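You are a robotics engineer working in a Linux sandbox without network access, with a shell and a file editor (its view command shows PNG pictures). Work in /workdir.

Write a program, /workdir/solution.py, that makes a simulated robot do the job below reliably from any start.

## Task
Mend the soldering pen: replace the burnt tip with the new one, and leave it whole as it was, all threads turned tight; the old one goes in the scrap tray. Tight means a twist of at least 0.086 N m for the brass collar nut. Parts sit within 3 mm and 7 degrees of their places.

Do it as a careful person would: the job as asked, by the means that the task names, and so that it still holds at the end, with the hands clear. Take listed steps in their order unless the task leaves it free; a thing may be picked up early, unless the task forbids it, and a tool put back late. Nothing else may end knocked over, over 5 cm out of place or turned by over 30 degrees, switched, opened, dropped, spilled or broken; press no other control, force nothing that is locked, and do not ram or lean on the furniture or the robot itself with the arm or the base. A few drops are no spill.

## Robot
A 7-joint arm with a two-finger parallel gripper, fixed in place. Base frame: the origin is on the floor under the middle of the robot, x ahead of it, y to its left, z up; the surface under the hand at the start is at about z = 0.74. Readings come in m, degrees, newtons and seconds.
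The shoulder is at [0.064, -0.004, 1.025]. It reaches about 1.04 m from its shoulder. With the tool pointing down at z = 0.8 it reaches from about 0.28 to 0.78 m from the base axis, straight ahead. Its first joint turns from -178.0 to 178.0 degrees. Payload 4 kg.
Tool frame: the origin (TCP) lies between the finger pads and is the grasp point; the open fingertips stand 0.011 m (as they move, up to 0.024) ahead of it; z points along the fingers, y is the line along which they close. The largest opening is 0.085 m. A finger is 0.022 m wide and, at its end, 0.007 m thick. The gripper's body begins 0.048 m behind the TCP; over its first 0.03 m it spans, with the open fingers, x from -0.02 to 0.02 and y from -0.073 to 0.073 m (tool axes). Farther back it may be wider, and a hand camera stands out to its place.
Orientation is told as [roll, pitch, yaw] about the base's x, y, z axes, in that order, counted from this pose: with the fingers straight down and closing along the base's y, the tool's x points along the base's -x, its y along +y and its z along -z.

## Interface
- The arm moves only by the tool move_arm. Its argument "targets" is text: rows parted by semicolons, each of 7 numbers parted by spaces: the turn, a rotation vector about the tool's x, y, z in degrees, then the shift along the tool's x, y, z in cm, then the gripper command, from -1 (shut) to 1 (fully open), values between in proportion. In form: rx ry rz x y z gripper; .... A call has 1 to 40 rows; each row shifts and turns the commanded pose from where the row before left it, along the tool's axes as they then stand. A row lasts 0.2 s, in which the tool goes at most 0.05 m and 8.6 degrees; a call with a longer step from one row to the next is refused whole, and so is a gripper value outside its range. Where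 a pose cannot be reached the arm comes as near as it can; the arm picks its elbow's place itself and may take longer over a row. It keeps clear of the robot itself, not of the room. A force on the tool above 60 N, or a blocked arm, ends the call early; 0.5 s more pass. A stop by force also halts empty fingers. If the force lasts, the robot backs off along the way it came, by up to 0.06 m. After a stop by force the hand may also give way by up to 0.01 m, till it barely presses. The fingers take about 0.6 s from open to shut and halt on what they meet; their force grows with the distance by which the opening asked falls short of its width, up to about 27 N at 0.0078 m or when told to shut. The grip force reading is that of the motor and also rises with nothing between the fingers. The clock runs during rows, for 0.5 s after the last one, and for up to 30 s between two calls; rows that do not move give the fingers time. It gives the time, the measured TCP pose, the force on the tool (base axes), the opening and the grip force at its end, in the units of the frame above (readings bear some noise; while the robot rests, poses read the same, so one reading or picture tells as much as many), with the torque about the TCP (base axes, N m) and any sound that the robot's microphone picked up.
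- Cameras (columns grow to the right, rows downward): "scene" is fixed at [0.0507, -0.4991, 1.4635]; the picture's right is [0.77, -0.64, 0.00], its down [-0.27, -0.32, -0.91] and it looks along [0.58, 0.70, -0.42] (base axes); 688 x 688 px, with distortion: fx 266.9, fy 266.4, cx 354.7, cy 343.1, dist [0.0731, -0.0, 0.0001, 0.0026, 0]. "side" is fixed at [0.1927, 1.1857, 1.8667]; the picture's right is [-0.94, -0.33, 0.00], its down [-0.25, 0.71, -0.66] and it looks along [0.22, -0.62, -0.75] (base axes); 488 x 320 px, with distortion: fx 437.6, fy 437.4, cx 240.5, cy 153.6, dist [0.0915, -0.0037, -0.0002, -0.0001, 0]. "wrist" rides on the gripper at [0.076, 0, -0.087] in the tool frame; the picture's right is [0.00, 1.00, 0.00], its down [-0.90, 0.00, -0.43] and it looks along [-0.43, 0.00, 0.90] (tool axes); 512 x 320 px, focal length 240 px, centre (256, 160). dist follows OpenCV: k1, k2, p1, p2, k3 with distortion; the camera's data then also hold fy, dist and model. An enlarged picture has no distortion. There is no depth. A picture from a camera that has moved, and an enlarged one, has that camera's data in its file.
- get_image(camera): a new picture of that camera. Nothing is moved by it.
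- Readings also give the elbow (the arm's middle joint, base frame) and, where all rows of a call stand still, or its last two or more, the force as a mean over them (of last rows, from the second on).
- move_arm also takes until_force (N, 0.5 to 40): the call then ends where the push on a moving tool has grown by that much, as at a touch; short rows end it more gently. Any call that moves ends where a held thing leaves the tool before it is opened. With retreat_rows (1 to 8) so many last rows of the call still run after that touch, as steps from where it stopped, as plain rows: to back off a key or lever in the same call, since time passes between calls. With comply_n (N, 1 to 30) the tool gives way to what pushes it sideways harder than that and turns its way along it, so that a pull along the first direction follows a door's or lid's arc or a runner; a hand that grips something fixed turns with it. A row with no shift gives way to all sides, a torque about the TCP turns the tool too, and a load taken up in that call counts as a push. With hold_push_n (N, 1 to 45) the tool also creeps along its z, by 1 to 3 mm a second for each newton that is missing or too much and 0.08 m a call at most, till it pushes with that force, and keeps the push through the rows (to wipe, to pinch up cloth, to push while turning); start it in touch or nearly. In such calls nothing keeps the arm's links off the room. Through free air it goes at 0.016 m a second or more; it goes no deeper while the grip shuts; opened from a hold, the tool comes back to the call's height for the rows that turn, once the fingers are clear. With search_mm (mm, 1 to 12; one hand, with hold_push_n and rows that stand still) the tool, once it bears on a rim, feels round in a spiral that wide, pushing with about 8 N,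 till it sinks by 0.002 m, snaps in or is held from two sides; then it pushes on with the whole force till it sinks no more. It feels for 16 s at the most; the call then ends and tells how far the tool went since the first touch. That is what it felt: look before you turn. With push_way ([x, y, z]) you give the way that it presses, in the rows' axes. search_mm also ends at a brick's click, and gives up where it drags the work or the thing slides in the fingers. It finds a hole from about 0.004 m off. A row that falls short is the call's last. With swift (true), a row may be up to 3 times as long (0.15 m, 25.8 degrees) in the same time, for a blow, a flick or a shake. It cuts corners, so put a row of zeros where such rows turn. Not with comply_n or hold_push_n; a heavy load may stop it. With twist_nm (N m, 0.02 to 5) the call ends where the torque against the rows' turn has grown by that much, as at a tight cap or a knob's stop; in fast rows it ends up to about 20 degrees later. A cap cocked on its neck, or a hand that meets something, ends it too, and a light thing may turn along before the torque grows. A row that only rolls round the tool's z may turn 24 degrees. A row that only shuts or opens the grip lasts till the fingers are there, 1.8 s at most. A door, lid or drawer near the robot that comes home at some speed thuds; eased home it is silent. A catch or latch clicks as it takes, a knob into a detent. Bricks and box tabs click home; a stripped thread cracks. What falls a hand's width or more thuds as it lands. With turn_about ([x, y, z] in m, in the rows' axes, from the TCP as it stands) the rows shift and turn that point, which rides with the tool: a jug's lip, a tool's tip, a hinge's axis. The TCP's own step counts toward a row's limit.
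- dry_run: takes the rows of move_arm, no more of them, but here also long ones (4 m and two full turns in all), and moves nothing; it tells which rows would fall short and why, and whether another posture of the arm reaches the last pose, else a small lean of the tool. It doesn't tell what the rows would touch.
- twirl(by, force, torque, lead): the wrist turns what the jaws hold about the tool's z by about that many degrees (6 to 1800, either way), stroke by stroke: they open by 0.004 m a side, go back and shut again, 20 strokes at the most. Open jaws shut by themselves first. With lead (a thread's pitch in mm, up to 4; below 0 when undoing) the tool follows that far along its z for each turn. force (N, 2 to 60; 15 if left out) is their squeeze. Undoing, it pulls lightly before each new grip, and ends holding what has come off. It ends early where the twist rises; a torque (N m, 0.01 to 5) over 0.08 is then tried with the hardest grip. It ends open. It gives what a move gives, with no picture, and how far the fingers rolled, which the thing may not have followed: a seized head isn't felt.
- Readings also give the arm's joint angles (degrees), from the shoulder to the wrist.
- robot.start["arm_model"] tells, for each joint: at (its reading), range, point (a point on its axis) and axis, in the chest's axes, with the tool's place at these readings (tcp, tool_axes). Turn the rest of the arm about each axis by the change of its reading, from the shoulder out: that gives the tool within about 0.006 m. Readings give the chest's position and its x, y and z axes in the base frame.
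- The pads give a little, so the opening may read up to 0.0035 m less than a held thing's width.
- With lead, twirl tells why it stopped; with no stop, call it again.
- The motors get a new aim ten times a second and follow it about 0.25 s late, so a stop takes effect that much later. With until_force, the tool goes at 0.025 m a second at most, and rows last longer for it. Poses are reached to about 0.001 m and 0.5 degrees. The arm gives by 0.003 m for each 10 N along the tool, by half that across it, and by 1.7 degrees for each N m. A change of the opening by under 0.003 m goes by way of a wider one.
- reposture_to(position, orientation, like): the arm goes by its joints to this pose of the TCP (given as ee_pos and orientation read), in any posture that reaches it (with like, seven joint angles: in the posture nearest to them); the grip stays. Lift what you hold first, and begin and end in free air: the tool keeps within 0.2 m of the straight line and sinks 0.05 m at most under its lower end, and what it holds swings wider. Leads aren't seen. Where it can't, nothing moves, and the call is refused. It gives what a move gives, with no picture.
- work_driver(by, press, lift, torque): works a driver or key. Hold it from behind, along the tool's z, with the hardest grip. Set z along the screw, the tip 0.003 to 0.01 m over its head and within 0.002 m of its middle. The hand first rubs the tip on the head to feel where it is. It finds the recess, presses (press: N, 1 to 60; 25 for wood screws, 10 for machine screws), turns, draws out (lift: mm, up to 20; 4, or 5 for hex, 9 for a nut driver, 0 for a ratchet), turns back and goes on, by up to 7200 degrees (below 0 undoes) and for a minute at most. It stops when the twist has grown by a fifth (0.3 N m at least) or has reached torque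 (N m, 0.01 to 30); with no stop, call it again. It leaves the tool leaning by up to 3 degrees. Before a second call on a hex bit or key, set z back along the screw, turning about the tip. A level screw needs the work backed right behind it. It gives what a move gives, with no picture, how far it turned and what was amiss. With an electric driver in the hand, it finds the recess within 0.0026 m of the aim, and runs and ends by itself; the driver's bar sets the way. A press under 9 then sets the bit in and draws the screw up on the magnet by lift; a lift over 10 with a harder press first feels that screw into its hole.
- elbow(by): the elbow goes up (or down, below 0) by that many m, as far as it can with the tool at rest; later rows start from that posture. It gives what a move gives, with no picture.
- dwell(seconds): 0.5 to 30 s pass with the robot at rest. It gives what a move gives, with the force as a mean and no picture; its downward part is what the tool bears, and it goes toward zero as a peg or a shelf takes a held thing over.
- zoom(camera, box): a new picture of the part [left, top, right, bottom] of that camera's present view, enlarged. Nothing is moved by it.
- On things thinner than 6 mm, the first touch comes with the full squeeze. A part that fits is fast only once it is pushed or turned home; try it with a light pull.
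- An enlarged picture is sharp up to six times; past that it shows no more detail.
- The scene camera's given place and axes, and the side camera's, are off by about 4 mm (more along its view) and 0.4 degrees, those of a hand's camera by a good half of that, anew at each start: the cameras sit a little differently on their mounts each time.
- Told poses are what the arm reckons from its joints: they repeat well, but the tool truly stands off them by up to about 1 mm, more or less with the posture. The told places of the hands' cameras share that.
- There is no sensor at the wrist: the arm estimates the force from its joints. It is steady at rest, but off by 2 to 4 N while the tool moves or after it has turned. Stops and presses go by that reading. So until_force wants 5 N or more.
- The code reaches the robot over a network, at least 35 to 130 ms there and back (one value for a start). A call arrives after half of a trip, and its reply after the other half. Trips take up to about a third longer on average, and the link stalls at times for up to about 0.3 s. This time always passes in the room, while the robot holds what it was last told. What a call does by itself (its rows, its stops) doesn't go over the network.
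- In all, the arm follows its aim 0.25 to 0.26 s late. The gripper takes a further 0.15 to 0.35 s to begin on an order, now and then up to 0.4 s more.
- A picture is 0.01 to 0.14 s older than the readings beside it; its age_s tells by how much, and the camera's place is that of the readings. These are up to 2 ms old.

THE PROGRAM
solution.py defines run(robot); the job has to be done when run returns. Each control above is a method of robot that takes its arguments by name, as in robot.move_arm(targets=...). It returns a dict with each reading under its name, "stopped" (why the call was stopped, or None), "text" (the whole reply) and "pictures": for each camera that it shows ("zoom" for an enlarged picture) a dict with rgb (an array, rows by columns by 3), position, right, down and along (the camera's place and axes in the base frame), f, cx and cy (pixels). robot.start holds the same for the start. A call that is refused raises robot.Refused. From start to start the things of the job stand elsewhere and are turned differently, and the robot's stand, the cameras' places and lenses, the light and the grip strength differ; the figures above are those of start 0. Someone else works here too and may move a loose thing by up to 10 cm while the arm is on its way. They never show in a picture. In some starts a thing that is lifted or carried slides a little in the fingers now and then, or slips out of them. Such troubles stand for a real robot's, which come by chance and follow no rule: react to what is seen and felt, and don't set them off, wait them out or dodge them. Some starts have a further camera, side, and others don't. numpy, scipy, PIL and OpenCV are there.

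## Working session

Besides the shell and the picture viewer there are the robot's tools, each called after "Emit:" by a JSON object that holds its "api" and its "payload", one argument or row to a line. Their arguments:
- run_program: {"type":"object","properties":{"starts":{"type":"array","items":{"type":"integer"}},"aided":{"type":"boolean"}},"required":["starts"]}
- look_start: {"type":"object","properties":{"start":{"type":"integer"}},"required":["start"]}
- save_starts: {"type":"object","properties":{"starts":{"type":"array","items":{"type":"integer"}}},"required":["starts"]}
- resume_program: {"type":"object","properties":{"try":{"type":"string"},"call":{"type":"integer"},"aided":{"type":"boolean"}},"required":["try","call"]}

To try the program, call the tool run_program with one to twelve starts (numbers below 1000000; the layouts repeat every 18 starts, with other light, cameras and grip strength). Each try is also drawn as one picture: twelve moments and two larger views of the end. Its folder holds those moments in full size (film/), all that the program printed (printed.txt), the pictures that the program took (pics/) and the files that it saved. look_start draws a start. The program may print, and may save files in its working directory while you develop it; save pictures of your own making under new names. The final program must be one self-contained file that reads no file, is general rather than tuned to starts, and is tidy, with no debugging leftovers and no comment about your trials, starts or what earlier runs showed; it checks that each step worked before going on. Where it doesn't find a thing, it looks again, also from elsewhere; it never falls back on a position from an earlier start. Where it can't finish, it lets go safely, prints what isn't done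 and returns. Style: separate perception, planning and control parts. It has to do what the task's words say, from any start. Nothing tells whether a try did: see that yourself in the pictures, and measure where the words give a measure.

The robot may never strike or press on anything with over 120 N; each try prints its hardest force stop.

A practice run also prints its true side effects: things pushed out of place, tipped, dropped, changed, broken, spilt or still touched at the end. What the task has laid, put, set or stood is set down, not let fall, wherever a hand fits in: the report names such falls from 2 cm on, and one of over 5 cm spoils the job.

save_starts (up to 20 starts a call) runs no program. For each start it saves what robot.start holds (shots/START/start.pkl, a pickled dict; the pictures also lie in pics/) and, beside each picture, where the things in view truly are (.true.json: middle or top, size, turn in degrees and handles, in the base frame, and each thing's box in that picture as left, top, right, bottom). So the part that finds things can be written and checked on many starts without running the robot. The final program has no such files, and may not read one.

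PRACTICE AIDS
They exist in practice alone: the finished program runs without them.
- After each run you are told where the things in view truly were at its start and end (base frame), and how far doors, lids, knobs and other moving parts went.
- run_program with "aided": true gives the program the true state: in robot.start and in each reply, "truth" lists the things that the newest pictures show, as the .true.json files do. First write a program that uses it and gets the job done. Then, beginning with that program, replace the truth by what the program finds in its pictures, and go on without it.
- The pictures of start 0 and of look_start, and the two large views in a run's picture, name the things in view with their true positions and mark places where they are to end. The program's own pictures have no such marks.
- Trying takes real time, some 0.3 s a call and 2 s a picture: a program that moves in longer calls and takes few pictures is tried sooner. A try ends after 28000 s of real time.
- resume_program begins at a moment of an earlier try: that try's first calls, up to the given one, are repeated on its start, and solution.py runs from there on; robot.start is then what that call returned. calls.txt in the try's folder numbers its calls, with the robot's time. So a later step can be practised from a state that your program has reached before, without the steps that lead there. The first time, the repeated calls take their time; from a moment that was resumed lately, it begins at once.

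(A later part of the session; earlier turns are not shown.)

Emit:
{"api": "run_program", "payload": {
  "starts": [0,1,2,3,6,7,9,13],
  "aided": true
}}

```text
start 0: the program ran to its end; ended at 123 s after 44 calls; force stops 0; side effects: none; picture: runs/010_start0/film.png
truly, at the start (base frame, m): new tip middle [0.461, 0.588, 0.772], turned -84.0 degrees; steel barrel middle [0.5, 0.45, 0.902], turned -90.0 degrees; brass collar nut middle [0.5, 0.45, 0.875], turned -90.0 degrees; scrap top [0.395, 0.442, 0.744], turned -178.0 degrees; yellow patch plug middle [0.335, 0.124, 0.746], turned 0.0 degrees; blue patch plug middle [0.382, 0.134, 0.746], turned 0.0 degrees; red patch plug middle [0.476, 0.137, 0.746], turned 0.0 degrees; scrap tray middle [0.395, 0.442, 0.749], turned -178.0 degrees
truly, at the end (base frame, m): new tip middle [0.461, 0.588, 0.772], turned -84.0 degrees; steel barrel middle [0.5, 0.45, 0.902], turned -34.0 degrees; brass collar nut middle [0.5, 0.45, 0.881], turned -27.0 degrees; burnt tip middle [0.5, 0.45, 0.922], turned -84.0 degrees; scrap top [0.395, 0.442, 0.744], turned -178.0 degrees; scrap tray middle [0.395, 0.442, 0.749], turned -178.0 degrees; wooden tip rest middle [0.531, 0.595, 0.751], turned -84.0 degrees; tip leaflet middle [0.814, 0.39, 0.873], turned -99.0 degrees; red patch plug middle [0.476, 0.137, 0.746], turned 0.0 degrees; blue patch plug middle [0.382, 0.134, 0.746], turned 0.0 degrees; yellow patch plug middle [0.335, 0.124, 0.746], turned 0.0 degrees
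, -0.3, 50.6] F [2.5, 5.1, 0.6] -0.12 w 0.0216 27.0 [24, 68, -78, 53, 65, 94, 156]    | nut ([0.5, 0.45, 0.879], -143.0, 0)
undo 84.4 [0.4997, 0.4501, 0.9107] [0.0, -0.1, 50.6] F [2.0, 0.2, 3.2] -0.14 w 0.0108 26.9 [24, 68, -77, 52, 65, 94, 156]    | bar ([0.5, 0.45, 0.902], 116.0, 0) | nut ([0.5, 0.45, 0.88], 10.0, 0) | old ([0.5, 0.45, 0.922], -86.0, 1)
undo 92.5 [0.4995, 0.4503, 0.9111] [0.0, 0.0, 50.4] F [2.5, 0.7, 2.6] -0.13 w 0.0111 26.4 [24, 68, -77, 52, 65, 94, 156]    | bar ([0.5, 0.45, 0.902], -51.0, 0) | nut ([0.5, 0.45, 0.88], 152.0, 0) | old ([0.5, 0.45, 0.922], -84.0, 1)
undo 100.2 [0.4997, 0.45, 0.9115] [0.3, -0.2, 50.7] F [1.3, 1.8, 0.7] -0.05 w 0.0111 26.4 [24, 68, -78, 52, 65, 94, 156]    | bar ([0.5, 0.45, 0.902], 149.0, 0) | nut ([0.5, 0.45, 0.88], -99.0, 0)
undo 108.0 [0.4998, 0.4496, 0.9117] [0.1, -0.1, 50.2] F [0.3, -0.1, 2.4] 0.02 w 0.0105 26.7 [24, 68, -77, 52, 64, 94, 156]    | bar ([0.5, 0.449, 0.902], -18.0, 0) | nut ([0.5, 0.45, 0.881], -19.0, 0) | old ([0.5, 0.45, 0.922], -82.0, 1)
go[0.5    0.45   0.9111] 109.8 [0.4995, 0.4495, 0.9157] [0.1, -0.1, 50.2] F [0.7, -0.4, -2.7] -0.07 w 0.0105 26.4 [24, 67, -77, 51, 64, 94, 156]    | bar ([0.5, 0.449, 0.906], -18.0, 0) | old ([0.5, 0.45, 0.922], -82.0, 0)
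resync
go[0.5    0.45   0.9061] 111.4 [0.4997, 0.4498, 0.9115] [0.1, -0.2, 50.2] F [0.1, 0.2, 5.8] -0.01 w 0.0105 27.0 [24, 67, -77, 52, 64, 94, 156]    | bar ([0.5, 0.45, 0.902], -18.0, 0) | nut ([0.5, 0.45, 0.881], -20.0, 0)
resync
go[0.4997 0.4498 0.9115] 113.0 [0.4998, 0.4497, 0.9114] [0.1, 0.0, 50.2] F [1.1, 2.5, -1.1] -0.05 w 0.0335 0.0 [24, 67, -77, 52, 64, 94, 156]   
go[0.5  0.45 0.93] 115.3 [0.4998, 0.45, 0.9252] [0.0, -0.1, -9.9] F [1.0, -0.3, -1.8] -0.29 w 0.0335 0.0 [25, 64, -70, 50, 58, 93, 99]   
resync
go[0.5  0.45 0.92] 116.1 [0.5001, 0.4498, 0.9193] [-0.1, -0.1, -9.8] F [0.6, 0.6, 0.4] -0.22 w 0.0335 0.0 [25, 64, -70, 51, 58, 92, 98]   
go[0.5  0.45 0.92] 117.4 [0.5, 0.4498, 0.9192] [-0.1, -0.1, -9.8] F [0.2, 0.6, 0.6] -0.22 w 0.0111 27.4 [25, 64, -70, 51, 58, 92, 98]   
go[0.5   0.45  1.005] 119.8 [0.4998, 0.4515, 0.9835] [0.3, -0.2, -9.8] F [1.1, 0.4, -3.2] -0.22 w 0.0 21.8 [28, 60, -69, 42, 56, 99, 102] stopped in row 9: the held thing left the tool; the commanded pose is    | bar ([0.5, 0.45, 0.902], -34.0, 0) | nut ([0.5, 0.45, 0.881], -27.0, 0) | old ([0.5, 0.45, 0.922], -84.0, 1)
lost 122.5 [0.4998, 0.451, 0.9828] [0.3, -0.1, -9.8] F [1.0, 0.7, -2.4] -0.19 w 0.0 21.4 [28, 60, -69, 42, 56, 99, 102]   
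LOST

start 1: the program ran to its end; ended at 121 s after 44 calls; force stops 0; side effects: none; picture: runs/010_start1/film.png
truly, at the start (base frame, m): new tip middle [0.308, 0.626, 0.772], turned -100.0 degrees; steel barrel middle [0.45, 0.45, 0.902], turned -90.0 degrees; brass collar nut middle [0.45, 0.45, 0.875], turned -90.0 degrees; scrap top [0.416, 0.284, 0.744], turned -115.0 degrees; yellow patch plug middle [0.285, 0.124, 0.746], turned 0.0 degrees; blue patch plug middle [0.332, 0.134, 0.746], turned 0.0 degrees; scrap tray middle [0.416, 0.284, 0.749], turned -115.0 degrees
truly, at the end (base frame, m): new tip middle [0.308, 0.626, 0.772], turned -100.0 degrees; steel barrel middle [0.45, 0.45, 0.902], turned 141.0 degrees; brass collar nut middle [0.45, 0.45, 0.88], turned 134.0 degrees; burnt tip middle [0.45, 0.45, 0.922], turned -78.0 degrees; scrap top [0.416, 0.284, 0.744], turned -115.0 degrees; scrap tray middle [0.416, 0.284, 0.749], turned -115.0 degrees; wooden tip rest middle [0.377, 0.613, 0.751], turned -100.0 degrees; tip leaflet middle [0.711, 0.438, 0.873], turned -93.0 degrees; red patch plug middle [0.426, 0.137, 0.746], turned 0.0 degrees; blue patch plug middle [0.332, 0.134, 0.746], turned 0.0 degrees; yellow patch plug middle [0.285, 0.124, 0.746], turned 0.0 degrees
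.1, 1.2, -0.9] 0.0 w 0.0216 40.4 [22, 69, -84, 63, 69, 95, 155]    | nut ([0.45, 0.45, 0.879], -133.0, 0)
undo 83.3 [0.4502, 0.4506, 0.9075] [0.1, -0.3, 60.3] F [0.0, 4.8, -1.6] -0.19 w 0.0208 40.4 [22, 68, -84, 63, 68, 94, 156]    | nut ([0.45, 0.45, 0.88], 62.0, 0)
undo 91.4 [0.4496, 0.4499, 0.9108] [0.1, -0.3, 59.8] F [-1.2, -1.8, 2.7] 0.05 w 0.0112 40.5 [22, 68, -84, 63, 68, 95, 155]    | bar ([0.45, 0.451, 0.902], 109.0, 0) | old ([0.45, 0.45, 0.922], -89.0, 1)
undo 98.9 [0.4497, 0.4505, 0.9115] [-0.1, -0.4, 60.1] F [-1.4, 1.7, 0.3] -0.08 w 0.0104 40.9 [22, 68, -84, 63, 68, 95, 155]    | bar ([0.45, 0.45, 0.902], -52.0, 0) | nut ([0.45, 0.45, 0.88], 63.0, 0) | old ([0.45, 0.45, 0.923], -89.0, 0)
undo 106.3 [0.4503, 0.4496, 0.9111] [0.1, -0.1, 60.2] F [0.4, 1.5, -1.4] 0.09 w 0.0112 40.9 [22, 68, -84, 62, 68, 95, 156]    | bar ([0.45, 0.449, 0.902], 148.0, 0) | nut ([0.45, 0.45, 0.88], 131.0, 0) | old ([0.45, 0.45, 0.922], -88.0, 1)
go[0.45   0.45   0.9111] 108.1 [0.4497, 0.4495, 0.9153] [0.1, 0.0, 60.1] F [-0.8, -0.5, -3.9] -0.04 w 0.0112 41.3 [23, 68, -84, 62, 67, 95, 156]    | bar ([0.45, 0.449, 0.906], 148.0, 0)
resync
go[0.45   0.45   0.9061] 109.7 [0.4502, 0.4501, 0.9108] [0.0, -0.1, 60.1] F [-1.2, -1.6, 6.0] 0.22 w 0.0112 40.3 [22, 68, -83, 62, 67, 94, 156]    | bar ([0.45, 0.45, 0.902], 148.0, 0) | old ([0.45, 0.45, 0.922], -88.0, 0)
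resync
go[0.4502 0.4501 0.9108] 111.4 [0.4502, 0.45, 0.9108] [0.1, 0.0, 60.1] F [-0.4, -1.1, -0.3] 0.19 w 0.034 0.0 [23, 68, -83, 62, 67, 95, 156]    | old ([0.45, 0.45, 0.922], -88.0, 1)
go[0.45 0.45 0.93] 113.6 [0.4496, 0.4504, 0.9258] [-0.2, -0.1, -0.2] F [-1.7, 2.8, 1.1] -0.11 w 0.034 0.0 [24, 63, -76, 61, 60, 92, 98]   
resync
go[0.45 0.45 0.92] 114.4 [0.4508, 0.4497, 0.9206] [-0.1, -0.1, 0.0] F [-2.1, 2.0, 2.6] 0.07 w 0.034 0.0 [23, 64, -76, 61, 60, 91, 98]   
go[0.45 0.45 0.92] 115.9 [0.4503, 0.4503, 0.9204] [-0.1, -0.1, 0.0] F [-1.6, 2.1, 2.3] 0.05 w 0.0108 41.6 [24, 64, -76, 61, 60, 91, 98]    | bar ([0.45, 0.45, 0.902], 155.0, 0) | old ([0.45, 0.45, 0.922], -88.0, 0)
go[0.45  0.45  1.005] 118.3 [0.4496, 0.4513, 0.9888] [0.3, -0.2, 0.0] F [-0.5, 3.5, 2.2] 0.25 w 0.0 31.5 [26, 60, -78, 53, 58, 99, 102] stopped in row 9: the held thing left the tool; the commanded pose is    | bar ([0.45, 0.45, 0.902], 141.0, 0) | nut ([0.45, 0.45, 0.88], 134.0, 0) | old ([0.45, 0.45, 0.922], -78.0, 1)
lost 121.0 [0.4494, 0.451, 0.9885] [0.4, -0.3, 0.0] F [-0.8, 3.0, 2.1] 0.2 w 0.0 31.5 [25, 59, -78, 54, 58, 98, 102]   
LOST

start 2: the program ran to its end; ended at 125 s after 44 calls; force stops 0; side effects: none; picture: runs/010_start2/film.png
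truly, at the start (base frame, m): new tip middle [0.504, 0.52, 0.772], turned -109.0 degrees; steel barrel middle [0.55, 0.4, 0.902], turned -90.0 degrees; brass collar nut middle [0.55, 0.4, 0.875], turned -90.0 degrees; burnt tip middle [0.55, 0.4, 0.922], turned -90.0 degrees; scrap top [0.513, 0.235, 0.744], turned -126.0 degrees
truly, at the end (base frame, m): new tip middle [0.504, 0.52, 0.772], turned -109.0 degrees; steel barrel middle [0.551, 0.399, 0.902], turned 62.0 degrees; brass collar nut middle [0.55, 0.4, 0.88], turned 70.0 degrees; burnt tip middle [0.55, 0.399, 0.922], turned -58.0 degrees; scrap top [0.513, 0.235, 0.744], turned -126.0 degrees; wooden tip rest middle [0.57, 0.497, 0.751], turned -109.0 degrees; scrap tray middle [0.513, 0.235, 0.749], turned -126.0 degrees; tip leaflet middle [0.855, 0.363, 0.873], turned -75.0 degrees; red patch plug middle [0.526, 0.087, 0.746], turned 0.0 degrees; blue patch plug middle [0.432, 0.084, 0.746], turned 0.0 degrees
51] [-0.1, -0.6, 43.7] F [3.6, 1.9, -2.9] 0.01 w 0.0217 39.2 [17, 69, -80, 52, 68, 94, 155]    | nut ([0.55, 0.4, 0.879], 30.0, 0)
undo 79.3 [0.5512, 0.4001, 0.9062] [0.0, -0.3, 43.4] F [3.1, 0.9, -2.1] 0.0 w 0.0209 38.5 [18, 69, -79, 51, 67, 95, 156]    | nut ([0.55, 0.4, 0.879], -135.0, 0)
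undo 87.5 [0.5511, 0.3999, 0.9077] [0.1, -0.5, 43.4] F [3.2, 0.5, -2.3] 0.02 w 0.0217 38.9 [17, 69, -79, 52, 67, 95, 155]    | nut ([0.55, 0.4, 0.88], 66.0, 0)
undo 95.0 [0.5501, 0.3994, 0.9108] [0.0, -0.3, 43.2] F [1.4, 0.0, 2.0] 0.03 w 0.0103 38.9 [18, 68, -79, 51, 67, 95, 155]    | bar ([0.549, 0.4, 0.902], 110.0, 0) | nut ([0.55, 0.4, 0.88], 65.0, 0) | old ([0.55, 0.4, 0.922], -88.0, 1)
undo 102.8 [0.5501, 0.3995, 0.9109] [0.0, -0.2, 43.5] F [1.9, -1.3, 2.2] 0.05 w 0.0106 39.0 [18, 68, -79, 51, 66, 95, 156]    | bar ([0.55, 0.4, 0.902], -67.0, 0)
undo 110.6 [0.5506, 0.3997, 0.9116] [0.2, -0.2, 43.4] F [1.9, 1.5, 0.3] 0.04 w 0.0106 39.0 [18, 68, -79, 51, 66, 95, 156]    | bar ([0.55, 0.4, 0.903], 114.0, 0)
go[0.55   0.4    0.9111] 112.4 [0.5507, 0.3997, 0.9144] [0.1, -0.4, 43.6] F [3.6, -0.9, -2.8] -0.12 w 0.0106 39.0 [18, 68, -79, 51, 66, 95, 156]    | bar ([0.55, 0.4, 0.905], 114.0, 0)
resync
go[0.55   0.4    0.9061] 113.9 [0.5506, 0.4, 0.9106] [0.0, -0.6, 43.5] F [4.8, -1.3, 3.4] 0.01 w 0.0106 38.8 [18, 68, -79, 52, 66, 94, 156]    | bar ([0.549, 0.4, 0.902], 114.0, 0)
resync
go[0.5506 0.4    0.9106] 115.7 [0.5507, 0.4001, 0.9107] [0.1, -0.6, 43.6] F [0.9, -1.6, -0.7] 0.02 w 0.0334 0.0 [18, 68, -79, 52, 66, 94, 156]    | bar ([0.55, 0.4, 0.902], 114.0, 0)
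go[0.55 0.4  0.93] 117.8 [0.5476, 0.4002, 0.9263] [0.1, -0.2, -16.7] F [-2.9, 0.2, -4.6] -0.2 w 0.0334 0.0 [19, 65, -72, 50, 60, 94, 98]   
resync
go[0.55 0.4  0.92] 118.6 [0.5496, 0.3995, 0.9193] [0.1, -0.2, -16.5] F [-3.9, 0.1, -2.2] -0.06 w 0.0334 0.0 [19, 65, -72, 50, 60, 93, 98]   
go[0.55 0.4  0.92] 119.8 [0.5496, 0.3995, 0.9194] [0.1, -0.2, -16.5] F [-4.2, 0.3, -1.9] 0.01 w 0.011 39.2 [19, 65, -72, 50, 60, 93, 98]    | bar ([0.549, 0.4, 0.902], 114.0, 0)
go[0.55  0.4   1.005] 122.6 [0.5491, 0.4018, 1.016] [1.3, -1.0, -16.5] F [-3.8, -0.4, -4.2] -0.28 w 0.0 31.5 [23, 59, -71, 38, 57, 102, 104] stopped in row 11: the held thing left the tool; the commanded pose is   | bar ([0.551, 0.399, 0.902], 62.0, 0) | nut ([0.55, 0.4, 0.88], 70.0, 0) | old ([0.55, 0.399, 0.922], -58.0, 1)
lost 125.2 [0.5492, 0.4013, 1.0149] [1.2, -0.9, -16.5] F [-2.4, 0.6, -2.9] -0.19 w 0.0 31.4 [23, 59, -71, 38, 57, 102, 104]   
LOST

start 3: the program ran to its end; ended at 122 s after 44 calls; force stops 0; side effects: none; picture: runs/010_start3/film.png
truly, at the start (base frame, m): new tip middle [0.382, 0.323, 0.772], turned -67.0 degrees; steel barrel middle [0.5, 0.25, 0.902], turned -90.0 degrees; brass collar nut middle [0.5, 0.25, 0.875], turned -90.0 degrees; scrap top [0.476, 0.098, 0.744], turned -99.0 degrees
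truly, at the end (base frame, m): new tip middle [0.382, 0.323, 0.772], turned -67.0 degrees; steel barrel middle [0.5, 0.25, 0.902], turned 118.0 degrees; brass collar nut middle [0.5, 0.25, 0.881], turned -22.0 degrees; burnt tip middle [0.5, 0.25, 0.922], turned -79.0 degrees; scrap top [0.476, 0.098, 0.744], turned -99.0 degrees; wooden tip rest middle [0.446, 0.35, 0.751], turned -67.0 degrees; tip leaflet middle [0.74, 0.229, 0.873], turned -100.0 degrees; scrap tray middle [0.476, 0.098, 0.749], turned -99.0 degrees; red patch plug middle [0.476, -0.063, 0.746], turned 0.0 degrees; blue patch plug middle [0.382, -0.066, 0.746], turned 0.0 degrees; yellow patch plug middle [0.335, -0.076, 0.746], turned 0.0 degrees
 w 0.0216 22.0 [-7, 69, -94, 85, 70, 96, 159]    | nut ([0.5, 0.25, 0.879], -136.0, 0)
undo 84.6 [0.4999, 0.2498, 0.9082] [-0.2, -0.1, 59.1] F [-2.8, 1.1, 0.8] -0.09 w 0.0204 22.1 [-7, 69, -94, 85, 70, 96, 159]    | nut ([0.5, 0.25, 0.88], 60.0, 0)
undo 91.6 [0.4998, 0.2499, 0.9109] [0.0, -0.2, 59.1] F [0.3, -0.3, 3.2] 0.0 w 0.0112 21.5 [-7, 69, -94, 85, 69, 96, 159]    | bar ([0.5, 0.25, 0.902], 110.0, 0) | nut ([0.5, 0.25, 0.88], -174.0, 0) | old ([0.5, 0.25, 0.922], -90.0, 1)
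undo 99.6 [0.5007, 0.2498, 0.9112] [0.0, 0.0, 59.0] F [1.0, -0.3, 2.1] -0.05 w 0.0108 20.8 [-7, 69, -94, 84, 69, 96, 160]    | bar ([0.501, 0.25, 0.902], -55.0, 0) | nut ([0.5, 0.25, 0.88], -94.0, 0) | old ([0.5, 0.25, 0.922], -89.0, 1)
undo 107.0 [0.5003, 0.2494, 0.9115] [0.0, 0.0, 58.9] F [1.1, -0.8, -0.2] 0.02 w 0.0108 21.9 [-7, 68, -94, 84, 69, 96, 159]    | bar ([0.5, 0.249, 0.902], 123.0, 0) | nut ([0.5, 0.25, 0.881], -18.0, 0) | old ([0.5, 0.249, 0.922], -88.0, 1)
go[0.5    0.25   0.9111] 108.8 [0.4998, 0.2491, 0.916] [0.0, 0.1, 58.8] F [-0.1, 0.5, 0.0] -0.22 w 0.0108 21.9 [-7, 68, -94, 84, 68, 96, 160]    | bar ([0.5, 0.249, 0.906], 123.0, 0)
resync
go[0.5    0.25   0.9061] 110.4 [0.5003, 0.2505, 0.9115] [-0.1, 0.0, 58.8] F [-1.9, -1.5, 10.1] -0.02 w 0.0108 21.5 [-7, 68, -93, 84, 69, 95, 160]    | bar ([0.5, 0.25, 0.902], 123.0, 0) | old ([0.5, 0.25, 0.922], -88.0, 0)
resync
go[0.5003 0.2505 0.9115] 112.3 [0.5001, 0.2506, 0.9115] [0.0, 0.1, 58.8] F [-0.3, 0.5, 1.1] -0.01 w 0.034 0.0 [-7, 68, -93, 84, 69, 95, 160]    | bar ([0.5, 0.251, 0.902], 124.0, 0) | old ([0.5, 0.25, 0.922], -88.0, 1)
go[0.5  0.25 0.93] 114.5 [0.4996, 0.2503, 0.9241] [0.0, -0.3, -1.1] F [0.1, 0.6, -1.3] 0.01 w 0.034 0.1 [-7, 61, -85, 84, 61, 89, 104]   
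resync
go[0.5  0.25 0.92] 115.4 [0.4999, 0.2498, 0.92] [0.0, -0.3, -0.9] F [0.5, 0.8, 0.0] 0.09 w 0.034 0.1 [-7, 62, -86, 84, 62, 89, 103]   
go[0.5  0.25 0.92] 116.9 [0.5, 0.2496, 0.9202] [0.0, -0.3, -0.9] F [0.9, 1.2, 0.0] 0.05 w 0.0112 21.6 [-7, 62, -86, 84, 62, 89, 103]    | bar ([0.5, 0.25, 0.902], 123.0, 0)
go[0.5   0.25  1.005] 119.5 [0.4997, 0.2509, 0.9837] [0.0, -0.1, -1.0] F [-0.2, 1.0, 0.5] 0.19 w 0.0 18.0 [-6, 57, -88, 77, 58, 95, 107] stopped in row 10: the held thing left the tool; the commanded pose is   | bar ([0.5, 0.25, 0.902], 118.0, 0) | nut ([0.5, 0.25, 0.881], -22.0, 0) | old ([0.5, 0.25, 0.922], -79.0, 1)
lost 122.2 [0.4999, 0.2507, 0.9836] [0.0, -0.1, -1.0] F [0.5, 1.3, -0.1] 0.2 w 0.0 18.1 [-6, 57, -88, 77, 58, 95, 107]   
LOST

start 6: the program ran to its end; ended at 129 s after 44 calls; force stops 0; side effects: none; picture: runs/010_start6/film.png
truly, at the start (base frame, m): new tip middle [0.465, 0.458, 0.772], turned -71.0 degrees; steel barrel middle [0.6, 0.4, 0.902], turned -90.0 degrees; brass collar nut middle [0.6, 0.4, 0.875], turned -90.0 degrees; scrap top [0.582, 0.227, 0.744], turned -71.0 degrees; yellow patch plug middle [0.435, 0.074, 0.746], turned 0.0 degrees; blue patch plug middle [0.482, 0.084, 0.746], turned 0.0 degrees; scrap tray middle [0.582, 0.227, 0.749], turned -71.0 degrees
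truly, at the end (base frame, m): new tip middle [0.465, 0.458, 0.772], turned -71.0 degrees; steel barrel middle [0.6, 0.4, 0.902], turned 65.0 degrees; brass collar nut middle [0.6, 0.4, 0.88], turned -81.0 degrees; burnt tip middle [0.6, 0.4, 0.922], turned -36.0 degrees; scrap top [0.582, 0.227, 0.744], turned -71.0 degrees; wooden tip rest middle [0.531, 0.48, 0.751], turned -71.0 degrees; scrap tray middle [0.582, 0.227, 0.749], turned -71.0 degrees; tip leaflet middle [0.856, 0.376, 0.873], turned -96.0 degrees; red patch plug middle [0.576, 0.087, 0.746], turned 0.0 degrees; blue patch plug middle [0.482, 0.084, 0.746], turned 0.0 degrees; yellow patch plug middle [0.435, 0.074, 0.746], turned 0.0 degrees
.4] -0.13 w 0.0216 24.7 [22, 68, -67, 37, 59, 93, 153]    | nut ([0.6, 0.4, 0.879], 16.0, 0)
undo 81.3 [0.6018, 0.4006, 0.9069] [0.5, -1.3, 29.6] F [4.7, 7.0, -1.6] -0.05 w 0.0205 24.5 [21, 68, -68, 38, 60, 93, 153]    | nut ([0.6, 0.4, 0.879], -149.0, 0)
undo 89.9 [0.6012, 0.4, 0.9077] [0.4, -1.2, 29.6] F [7.2, 7.3, -0.8] 0.01 w 0.0216 24.9 [21, 68, -68, 38, 60, 93, 154]    | nut ([0.6, 0.4, 0.88], 51.0, 0)
undo 98.5 [0.6006, 0.3997, 0.9112] [0.1, -1.2, 29.4] F [6.7, 5.5, 2.5] -0.1 w 0.0108 24.8 [22, 68, -67, 37, 60, 94, 154]    | bar ([0.6, 0.399, 0.902], 100.0, 0) | nut ([0.6, 0.4, 0.88], -159.0, 0) | old ([0.6, 0.4, 0.922], -81.0, 1)
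undo 107.3 [0.6006, 0.3996, 0.9115] [0.1, -1.1, 29.5] F [4.3, 5.5, 2.3] -0.06 w 0.0111 24.4 [22, 68, -67, 37, 59, 94, 154]    | bar ([0.6, 0.399, 0.902], -66.0, 0) | nut ([0.6, 0.4, 0.881], -49.0, 0) | old ([0.6, 0.4, 0.922], -62.0, 0)
undo 115.9 [0.6008, 0.3997, 0.9122] [0.2, -0.8, 29.6] F [5.3, 6.7, 0.3] -0.06 w 0.0108 24.5 [22, 68, -68, 36, 60, 95, 154]    | bar ([0.6, 0.399, 0.902], 140.0, 0) | old ([0.6, 0.4, 0.922], -45.0, 1)
go[0.6    0.4    0.9111] 117.6 [0.6008, 0.3998, 0.9131] [0.1, -0.7, 29.6] F [4.2, 5.5, -3.1] 0.02 w 0.0105 24.6 [22, 68, -68, 36, 60, 95, 154]    | bar ([0.6, 0.399, 0.903], 141.0, 0)
go[0.6    0.4    0.9061] 118.8 [0.6009, 0.3999, 0.9126] [0.1, -0.9, 29.6] F [3.5, 4.4, 1.7] 0.07 w 0.0105 24.8 [22, 68, -68, 36, 60, 95, 154]    | bar ([0.6, 0.399, 0.902], 141.0, 0)
resync
go[0.6009 0.3999 0.9126] 120.4 [0.6011, 0.3999, 0.9123] [0.2, -0.9, 29.7] F [-0.8, -0.7, -1.2] 0.1 w 0.034 0.1 [22, 68, -68, 36, 60, 94, 154]   
go[0.6  0.4  0.93] 122.5 [0.5978, 0.3977, 0.9283] [0.5, -0.4, -31.0] F [2.1, 1.5, 3.7] -0.03 w 0.0335 0.1 [23, 66, -62, 35, 54, 95, 95]   
resync
go[0.6  0.4  0.92] 123.3 [0.6012, 0.399, 0.92] [0.6, -0.4, -30.8] F [2.0, 1.0, 3.7] 0.09 w 0.034 0.0 [23, 66, -61, 35, 54, 94, 96]   
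go[0.6  0.4  0.92] 124.5 [0.6011, 0.3991, 0.92] [0.5, -0.4, -30.8] F [1.4, 1.3, 3.0] 0.12 w 0.0111 24.7 [23, 66, -61, 35, 54, 94, 96]    | bar ([0.6, 0.4, 0.902], 141.0, 0)
go[0.6   0.4   1.005] 126.8 [0.6006, 0.3992, 0.9796] [0.8, -0.4, -30.8] F [1.8, 1.5, 2.1] 0.04 w 0.0 20.1 [27, 64, -60, 24, 53, 102, 101] stopped in row 9: the held thing left the tool; the commanded pose is    | bar ([0.6, 0.4, 0.902], 65.0, 0) | nut ([0.6, 0.4, 0.88], -81.0, 0) | old ([0.6, 0.4, 0.922], -36.0, 1)
lost 129.3 [0.6006, 0.3992, 0.9793] [0.8, -0.4, -30.8] F [2.2, 1.9, 1.8] 0.05 w 0.0 20.4 [27, 64, -60, 24, 53, 102, 101]   
LOST

start 7: the program ran to its end; ended at 122 s after 44 calls; force stops 0; side effects: none; picture: runs/010_start7/film.png
truly, at the start (base frame, m): new tip middle [0.452, 0.327, 0.772], turned -87.0 degrees; steel barrel middle [0.55, 0.25, 0.902], turned -90.0 degrees; brass collar nut middle [0.55, 0.25, 0.875], turned -90.0 degrees; scrap top [0.535, 0.078, 0.744], turned -97.0 degrees
truly, at the end (base frame, m): new tip middle [0.452, 0.327, 0.772], turned -87.0 degrees; steel barrel middle [0.551, 0.25, 0.902], turned 103.0 degrees; brass collar nut middle [0.55, 0.25, 0.881], turned 36.0 degrees; burnt tip middle [0.55, 0.25, 0.923], turned -83.0 degrees; scrap top [0.535, 0.078, 0.744], turned -97.0 degrees; wooden tip rest middle [0.522, 0.331, 0.751], turned -87.0 degrees; tip leaflet middle [0.766, 0.213, 0.873], turned -86.0 degrees; scrap tray middle [0.535, 0.078, 0.749], turned -97.0 degrees; red patch plug middle [0.526, -0.063, 0.746], turned 0.0 degrees; blue patch plug middle [0.432, -0.066, 0.746], turned 0.0 degrees; yellow patch plug middle [0.385, -0.076, 0.746], turned 0.0 degrees
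4, 158]    | nut ([0.55, 0.25, 0.879], 14.0, 0)
undo 76.6 [0.5498, 0.2496, 0.9062] [0.0, 0.0, 48.8] F [-2.7, 2.9, -4.2] -0.07 w 0.0216 21.6 [-5, 68, -89, 75, 69, 94, 159]    | nut ([0.55, 0.25, 0.879], -146.0, 0)
undo 85.0 [0.5498, 0.25, 0.9071] [-0.3, -0.1, 48.6] F [-0.1, 4.1, -5.6] -0.04 w 0.0204 21.0 [-5, 68, -89, 75, 69, 94, 158]    | nut ([0.55, 0.25, 0.88], 49.0, 0)
undo 93.0 [0.55, 0.25, 0.9106] [0.0, -0.1, 48.4] F [0.0, 1.1, 2.6] -0.05 w 0.0108 21.8 [-5, 68, -89, 74, 68, 94, 158]    | bar ([0.55, 0.25, 0.902], 112.0, 0) | nut ([0.55, 0.25, 0.88], -176.0, 0) | old ([0.55, 0.25, 0.922], -89.0, 1)
undo 100.2 [0.5498, 0.2499, 0.9109] [-0.1, -0.3, 48.5] F [2.2, 0.7, -0.2] 0.0 w 0.0103 22.2 [-5, 68, -89, 75, 68, 94, 158]    | bar ([0.55, 0.25, 0.902], -65.0, 1) | nut ([0.55, 0.25, 0.881], -52.0, 0) | old ([0.55, 0.25, 0.922], -86.0, 1)
undo 107.8 [0.5504, 0.2495, 0.912] [0.1, 0.0, 48.4] F [-1.2, 3.0, -1.4] -0.08 w 0.0108 21.9 [-5, 68, -88, 74, 68, 95, 159]    | bar ([0.551, 0.25, 0.902], 113.0, 0) | nut ([0.55, 0.25, 0.881], 30.0, 0) | old ([0.55, 0.25, 0.922], -87.0, 1)
go[0.55   0.25   0.9111] 109.6 [0.5505, 0.2496, 0.9151] [0.2, 0.0, 48.5] F [0.2, -0.9, 0.0] 0.0 w 0.0108 22.0 [-5, 67, -88, 74, 68, 95, 159]    | bar ([0.551, 0.25, 0.906], 113.0, 0)
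resync
go[0.55   0.25   0.9061] 111.2 [0.5499, 0.25, 0.9111] [0.0, 0.0, 48.5] F [-0.7, -2.5, 8.9] 0.09 w 0.0108 21.8 [-5, 68, -88, 74, 68, 94, 159]    | bar ([0.55, 0.25, 0.902], 113.0, 0)
resync
go[0.5499 0.25   0.9111] 112.8 [0.5497, 0.25, 0.9111] [0.0, 0.0, 48.5] F [1.0, -0.2, 1.9] 0.06 w 0.0341 0.1 [-5, 68, -88, 74, 68, 94, 159]   
go[0.55 0.25 0.93] 114.9 [0.5499, 0.2501, 0.9257] [0.1, -0.3, -11.9] F [-1.7, -1.2, 1.4] -0.01 w 0.0341 0.1 [-4, 62, -80, 73, 60, 90, 102]   
resync
go[0.55 0.25 0.92] 115.7 [0.5501, 0.2502, 0.9203] [0.1, -0.2, -11.7] F [-1.5, -0.3, 1.7] 0.03 w 0.0341 0.0 [-4, 62, -80, 74, 60, 89, 102]   
go[0.55 0.25 0.92] 117.1 [0.5501, 0.2502, 0.9203] [0.1, -0.2, -11.7] F [-1.5, -0.4, 1.6] 0.0 w 0.0113 22.0 [-4, 62, -80, 74, 60, 89, 102]   
go[0.55  0.25  1.005] 119.6 [0.5492, 0.2511, 0.9812] [0.1, -0.3, -11.7] F [-2.8, -2.4, 2.5] -0.13 w 0.0 18.0 [-3, 58, -82, 67, 58, 95, 105] stopped in row 10: the held thing left the tool; the commanded pose is   | bar ([0.551, 0.25, 0.902], 103.0, 0) | nut ([0.55, 0.25, 0.881], 36.0, 0) | old ([0.55, 0.25, 0.923], -83.0, 0)
lost 122.2 [0.5492, 0.2511, 0.9814] [0.1, -0.2, -11.7] F [-3.0, -2.0, 2.0] -0.16 w 0.0 18.1 [-3, 58, -82, 67, 58, 96, 105]   
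LOST

start 9: the program ran to its end; ended at 117 s after 44 calls; force stops 0; side effects: none; picture: runs/010_start9/film.png
truly, at the start (base frame, m): new tip middle [0.312, 0.514, 0.772], turned -77.0 degrees; steel barrel middle [0.4, 0.4, 0.902], turned -90.0 degrees; brass collar nut middle [0.4, 0.4, 0.875], turned -90.0 degrees; scrap top [0.287, 0.291, 0.744], turned -77.0 degrees; scrap tray middle [0.287, 0.291, 0.749], turned -77.0 degrees
truly, at the end (base frame, m): new tip middle [0.312, 0.514, 0.772], turned -77.0 degrees; steel barrel middle [0.4, 0.4, 0.902], turned -160.0 degrees; brass collar nut middle [0.4, 0.4, 0.881], turned 9.0 degrees; burnt tip middle [0.4, 0.4, 0.922], turned -83.0 degrees; scrap top [0.287, 0.291, 0.744], turned -77.0 degrees; wooden tip rest middle [0.381, 0.53, 0.751], turned -77.0 degrees; scrap tray middle [0.287, 0.291, 0.749], turned -77.0 degrees; tip leaflet middle [0.667, 0.38, 0.873], turned -83.0 degrees; red patch plug middle [0.376, 0.087, 0.746], turned 0.0 degrees; blue patch plug middle [0.282, 0.084, 0.746], turned 0.0 degrees; yellow patch plug middle [0.235, 0.074, 0.746], turned 0.0 degrees
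.3, 60.4] F [-5.0, 2.6, 1.7] 0.06 w 0.0216 36.9 [17, 53, -66, 81, 49, 77, 155]    | nut ([0.4, 0.4, 0.879], -133.0, 0)
undo 81.0 [0.3998, 0.4001, 0.9107] [0.0, -0.3, 60.2] F [-1.9, 0.8, 4.5] 0.09 w 0.0112 36.7 [18, 53, -67, 81, 49, 77, 155]    | bar ([0.4, 0.4, 0.902], 109.0, 0) | nut ([0.4, 0.4, 0.88], 40.0, 0) | old ([0.4, 0.4, 0.922], -90.0, 1)
undo 88.1 [0.4003, 0.4004, 0.9112] [0.2, -0.3, 60.0] F [-5.4, 1.8, 4.1] 0.07 w 0.0108 37.2 [17, 53, -67, 80, 49, 77, 155]    | bar ([0.401, 0.4, 0.902], -146.0, 0) | nut ([0.4, 0.4, 0.88], -162.0, 0) | old ([0.401, 0.4, 0.922], -90.0, 1)
undo 95.2 [0.4, 0.4, 0.9117] [0.1, -0.5, 60.3] F [-2.9, 0.4, 4.1] 0.06 w 0.0108 36.4 [17, 53, -67, 81, 49, 77, 155]    | bar ([0.401, 0.4, 0.902], 35.0, 0) | nut ([0.4, 0.4, 0.881], -18.0, 0)
undo 102.5 [0.4004, 0.4002, 0.9119] [0.1, -0.3, 60.2] F [-1.8, 0.7, 6.4] 0.13 w 0.0104 37.1 [17, 53, -67, 80, 49, 77, 155]    | bar ([0.401, 0.399, 0.902], -141.0, 0) | nut ([0.4, 0.4, 0.881], 51.0, 0) | old ([0.4, 0.399, 0.922], -90.0, 1)
go[0.4    0.4    0.9111] 104.3 [0.4001, 0.4, 0.9156] [0.1, -0.2, 60.0] F [-1.2, 1.0, -4.5] -0.16 w 0.0104 36.9 [18, 53, -67, 80, 48, 78, 155]    | bar ([0.4, 0.399, 0.906], -142.0, 0)
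resync
go[0.4    0.4    0.9061] 105.8 [0.4003, 0.4002, 0.9117] [0.0, -0.2, 60.0] F [0.0, 0.1, 5.8] 0.02 w 0.0104 36.1 [18, 53, -66, 80, 48, 77, 155]    | bar ([0.4, 0.4, 0.902], -141.0, 0)
resync
go[0.4003 0.4002 0.9117] 107.8 [0.4001, 0.4002, 0.9117] [0.1, -0.1, 60.0] F [-0.5, 3.0, -2.3] -0.11 w 0.0335 0.0 [18, 53, -66, 80, 48, 78, 155]    | bar ([0.4, 0.4, 0.902], -142.0, 0)
go[0.4  0.4  0.93] 110.0 [0.4005, 0.3997, 0.9248] [0.2, 0.0, 0.1] F [-1.4, -1.2, -3.9] -0.1 w 0.0335 0.0 [22, 46, -53, 79, 37, 73, 103]   
resync
go[0.4  0.4  0.92] 110.8 [0.3998, 0.3998, 0.9196] [0.2, 0.0, 0.0] F [-1.6, -2.1, -3.8] -0.03 w 0.0335 0.0 [22, 46, -53, 80, 37, 72, 103]   
go[0.4  0.4  0.92] 112.0 [0.3999, 0.3998, 0.9205] [0.2, 0.0, 0.0] F [-1.9, -1.1, -3.3] -0.01 w 0.0112 37.1 [22, 46, -53, 80, 37, 72, 103]    | bar ([0.4, 0.399, 0.902], -142.0, 0)
go[0.4   0.4   1.005] 114.5 [0.3997, 0.4002, 0.9852] [0.4, -0.1, -0.1] F [-1.8, -0.4, -2.4] -0.17 w 0.0 29.8 [22, 42, -55, 73, 34, 80, 106] stopped in row 10: the held thing left the tool; the commanded pose is   | bar ([0.4, 0.4, 0.902], -160.0, 0) | nut ([0.4, 0.4, 0.881], 9.0, 0) | old ([0.4, 0.4, 0.922], -83.0, 1)
lost 117.2 [0.3997, 0.4002, 0.9849] [0.4, -0.1, 0.0] F [-0.6, -2.0, -1.2] -0.08 w 0.0 29.7 [22, 42, -55, 73, 34, 80, 106]   
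LOST

start 13: the program ran to its end; ended at 125 s after 44 calls; force stops 0; side effects: none; picture: runs/010_start13/film.png
truly, at the start (base frame, m): new tip middle [0.326, 0.449, 0.772], turned -97.0 degrees; steel barrel middle [0.45, 0.3, 0.902], turned -90.0 degrees; brass collar nut middle [0.45, 0.3, 0.875], turned -90.0 degrees; burnt tip middle [0.45, 0.3, 0.922], turned -90.0 degrees; scrap top [0.352, 0.212, 0.744], turned -78.0 degrees; blue patch plug middle [0.332, -0.016, 0.746], turned 0.0 degrees; red patch plug middle [0.426, -0.013, 0.746], turned 0.0 degrees
truly, at the end (base frame, m): new tip middle [0.326, 0.449, 0.772], turned -97.0 degrees; steel barrel middle [0.45, 0.3, 0.902], turned -31.0 degrees; brass collar nut middle [0.45, 0.3, 0.88], turned 62.0 degrees; burnt tip middle [0.45, 0.3, 0.923], turned -74.0 degrees; scrap top [0.352, 0.212, 0.744], turned -78.0 degrees; scrap tray middle [0.352, 0.212, 0.749], turned -78.0 degrees; wooden tip rest middle [0.395, 0.44, 0.751], turned -97.0 degrees; tip leaflet middle [0.752, 0.247, 0.873], turned -106.0 degrees; red patch plug middle [0.426, -0.013, 0.746], turned 0.0 degrees; blue patch plug middle [0.332, -0.016, 0.746], turned 0.0 degrees; yellow patch plug middle [0.285, -0.026, 0.746], turned 0.0 degrees
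 [0.0, -0.4, 60.1] F [-1.9, -5.1, 3.7] -0.24 w 0.0108 36.4 [-1, 62, -86, 88, 62, 88, 154]    | bar ([0.451, 0.3, 0.902], -91.0, 0) | nut ([0.45, 0.3, 0.879], -133.0, 0) | old ([0.45, 0.3, 0.922], -90.0, 1)
undo 86.7 [0.4501, 0.2998, 0.9104] [-0.1, -0.2, 60.2] F [-2.4, -6.8, 3.1] -0.25 w 0.0112 36.9 [0, 62, -86, 88, 62, 88, 154]    | bar ([0.45, 0.3, 0.902], 98.0, 0) | nut ([0.45, 0.3, 0.88], 11.0, 0)
undo 94.2 [0.45, 0.2995, 0.9108] [0.3, -0.1, 60.2] F [-2.0, -6.2, 3.4] -0.3 w 0.0112 37.0 [-1, 62, -86, 87, 62, 88, 155]    | bar ([0.45, 0.3, 0.902], -62.0, 0) | old ([0.45, 0.3, 0.922], -89.0, 0)
undo 101.8 [0.4505, 0.2996, 0.9112] [0.0, -0.1, 60.3] F [-3.9, -4.4, 2.3] -0.22 w 0.0108 37.2 [0, 62, -86, 87, 62, 88, 155]    | bar ([0.451, 0.3, 0.902], 132.0, 0) | nut ([0.45, 0.3, 0.88], 10.0, 0) | old ([0.451, 0.3, 0.922], -89.0, 0)
undo 109.4 [0.4504, 0.2995, 0.913] [0.4, 0.0, 60.4] F [-7.1, -4.6, 0.1] -0.21 w 0.0112 36.7 [-1, 62, -86, 87, 62, 88, 155]    | bar ([0.451, 0.3, 0.904], -29.0, 0) | nut ([0.45, 0.3, 0.88], 50.0, 0)
go[0.45   0.3    0.9111] 111.2 [0.4506, 0.2992, 0.9149] [0.4, 0.0, 60.4] F [-4.8, -0.6, -3.9] 0.01 w 0.0112 36.9 [-1, 62, -87, 87, 62, 88, 155]    | bar ([0.451, 0.3, 0.906], -29.0, 0)
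resync
go[0.45   0.3    0.9061] 112.8 [0.4504, 0.2994, 0.9107] [0.2, -0.1, 60.3] F [-3.5, -2.3, 5.3] 0.01 w 0.0112 36.3 [-1, 62, -86, 88, 62, 88, 155]    | bar ([0.451, 0.3, 0.902], -29.0, 0)
resync
go[0.4504 0.2994 0.9107] 114.6 [0.451, 0.2996, 0.9107] [0.2, -0.1, 60.4] F [1.2, 3.0, 3.5] -0.04 w 0.034 0.0 [0, 62, -86, 87, 62, 88, 155]    | bar ([0.451, 0.3, 0.902], -35.0, 0) | old ([0.451, 0.3, 0.922], -90.0, 1)
go[0.45 0.3  0.93] 116.9 [0.4498, 0.3019, 0.9262] [0.0, -0.1, 0.0] F [1.6, -0.5, 0.1] -0.04 w 0.034 0.0 [1, 54, -76, 86, 52, 81, 101]   
resync
go[0.45 0.3  0.92] 117.7 [0.4494, 0.3002, 0.9198] [0.1, -0.1, 0.1] F [1.6, -0.9, 1.0] 0.05 w 0.034 0.0 [0, 54, -76, 87, 53, 80, 100]   
go[0.45 0.3  0.92] 119.0 [0.4493, 0.2999, 0.9202] [0.1, -0.1, 0.1] F [0.9, -0.2, 1.0] 0.04 w 0.0112 37.0 [0, 54, -76, 87, 53, 80, 100]   
go[0.45  0.3   1.005] 121.7 [0.4498, 0.2999, 0.9893] [0.4, -0.3, 0.0] F [0.1, 0.1, 2.0] 0.05 w 0.0 27.8 [0, 50, -79, 80, 49, 88, 104] stopped in row 10: the held thing left the tool; the commanded pose is   | bar ([0.45, 0.3, 0.902], -31.0, 0) | nut ([0.45, 0.3, 0.88], 62.0, 0) | old ([0.45, 0.3, 0.923], -74.0, 0)
lost 124.4 [0.4498, 0.2999, 0.9882] [0.3, -0.2, 0.0] F [0.4, -0.1, 2.3] 0.1 w 0.0 27.4 [0, 50, -79, 80, 49, 88, 104]   
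LOST
```

```bash
cd /workdir/runs; ls
```

```text
002_start4
003_start4
004_start4
005_start4
006_start4
007_start4
008_start4
009_start4
010_start0
010_start1
010_start13
010_start2
010_start3
010_start6
010_start7
010_start9
```

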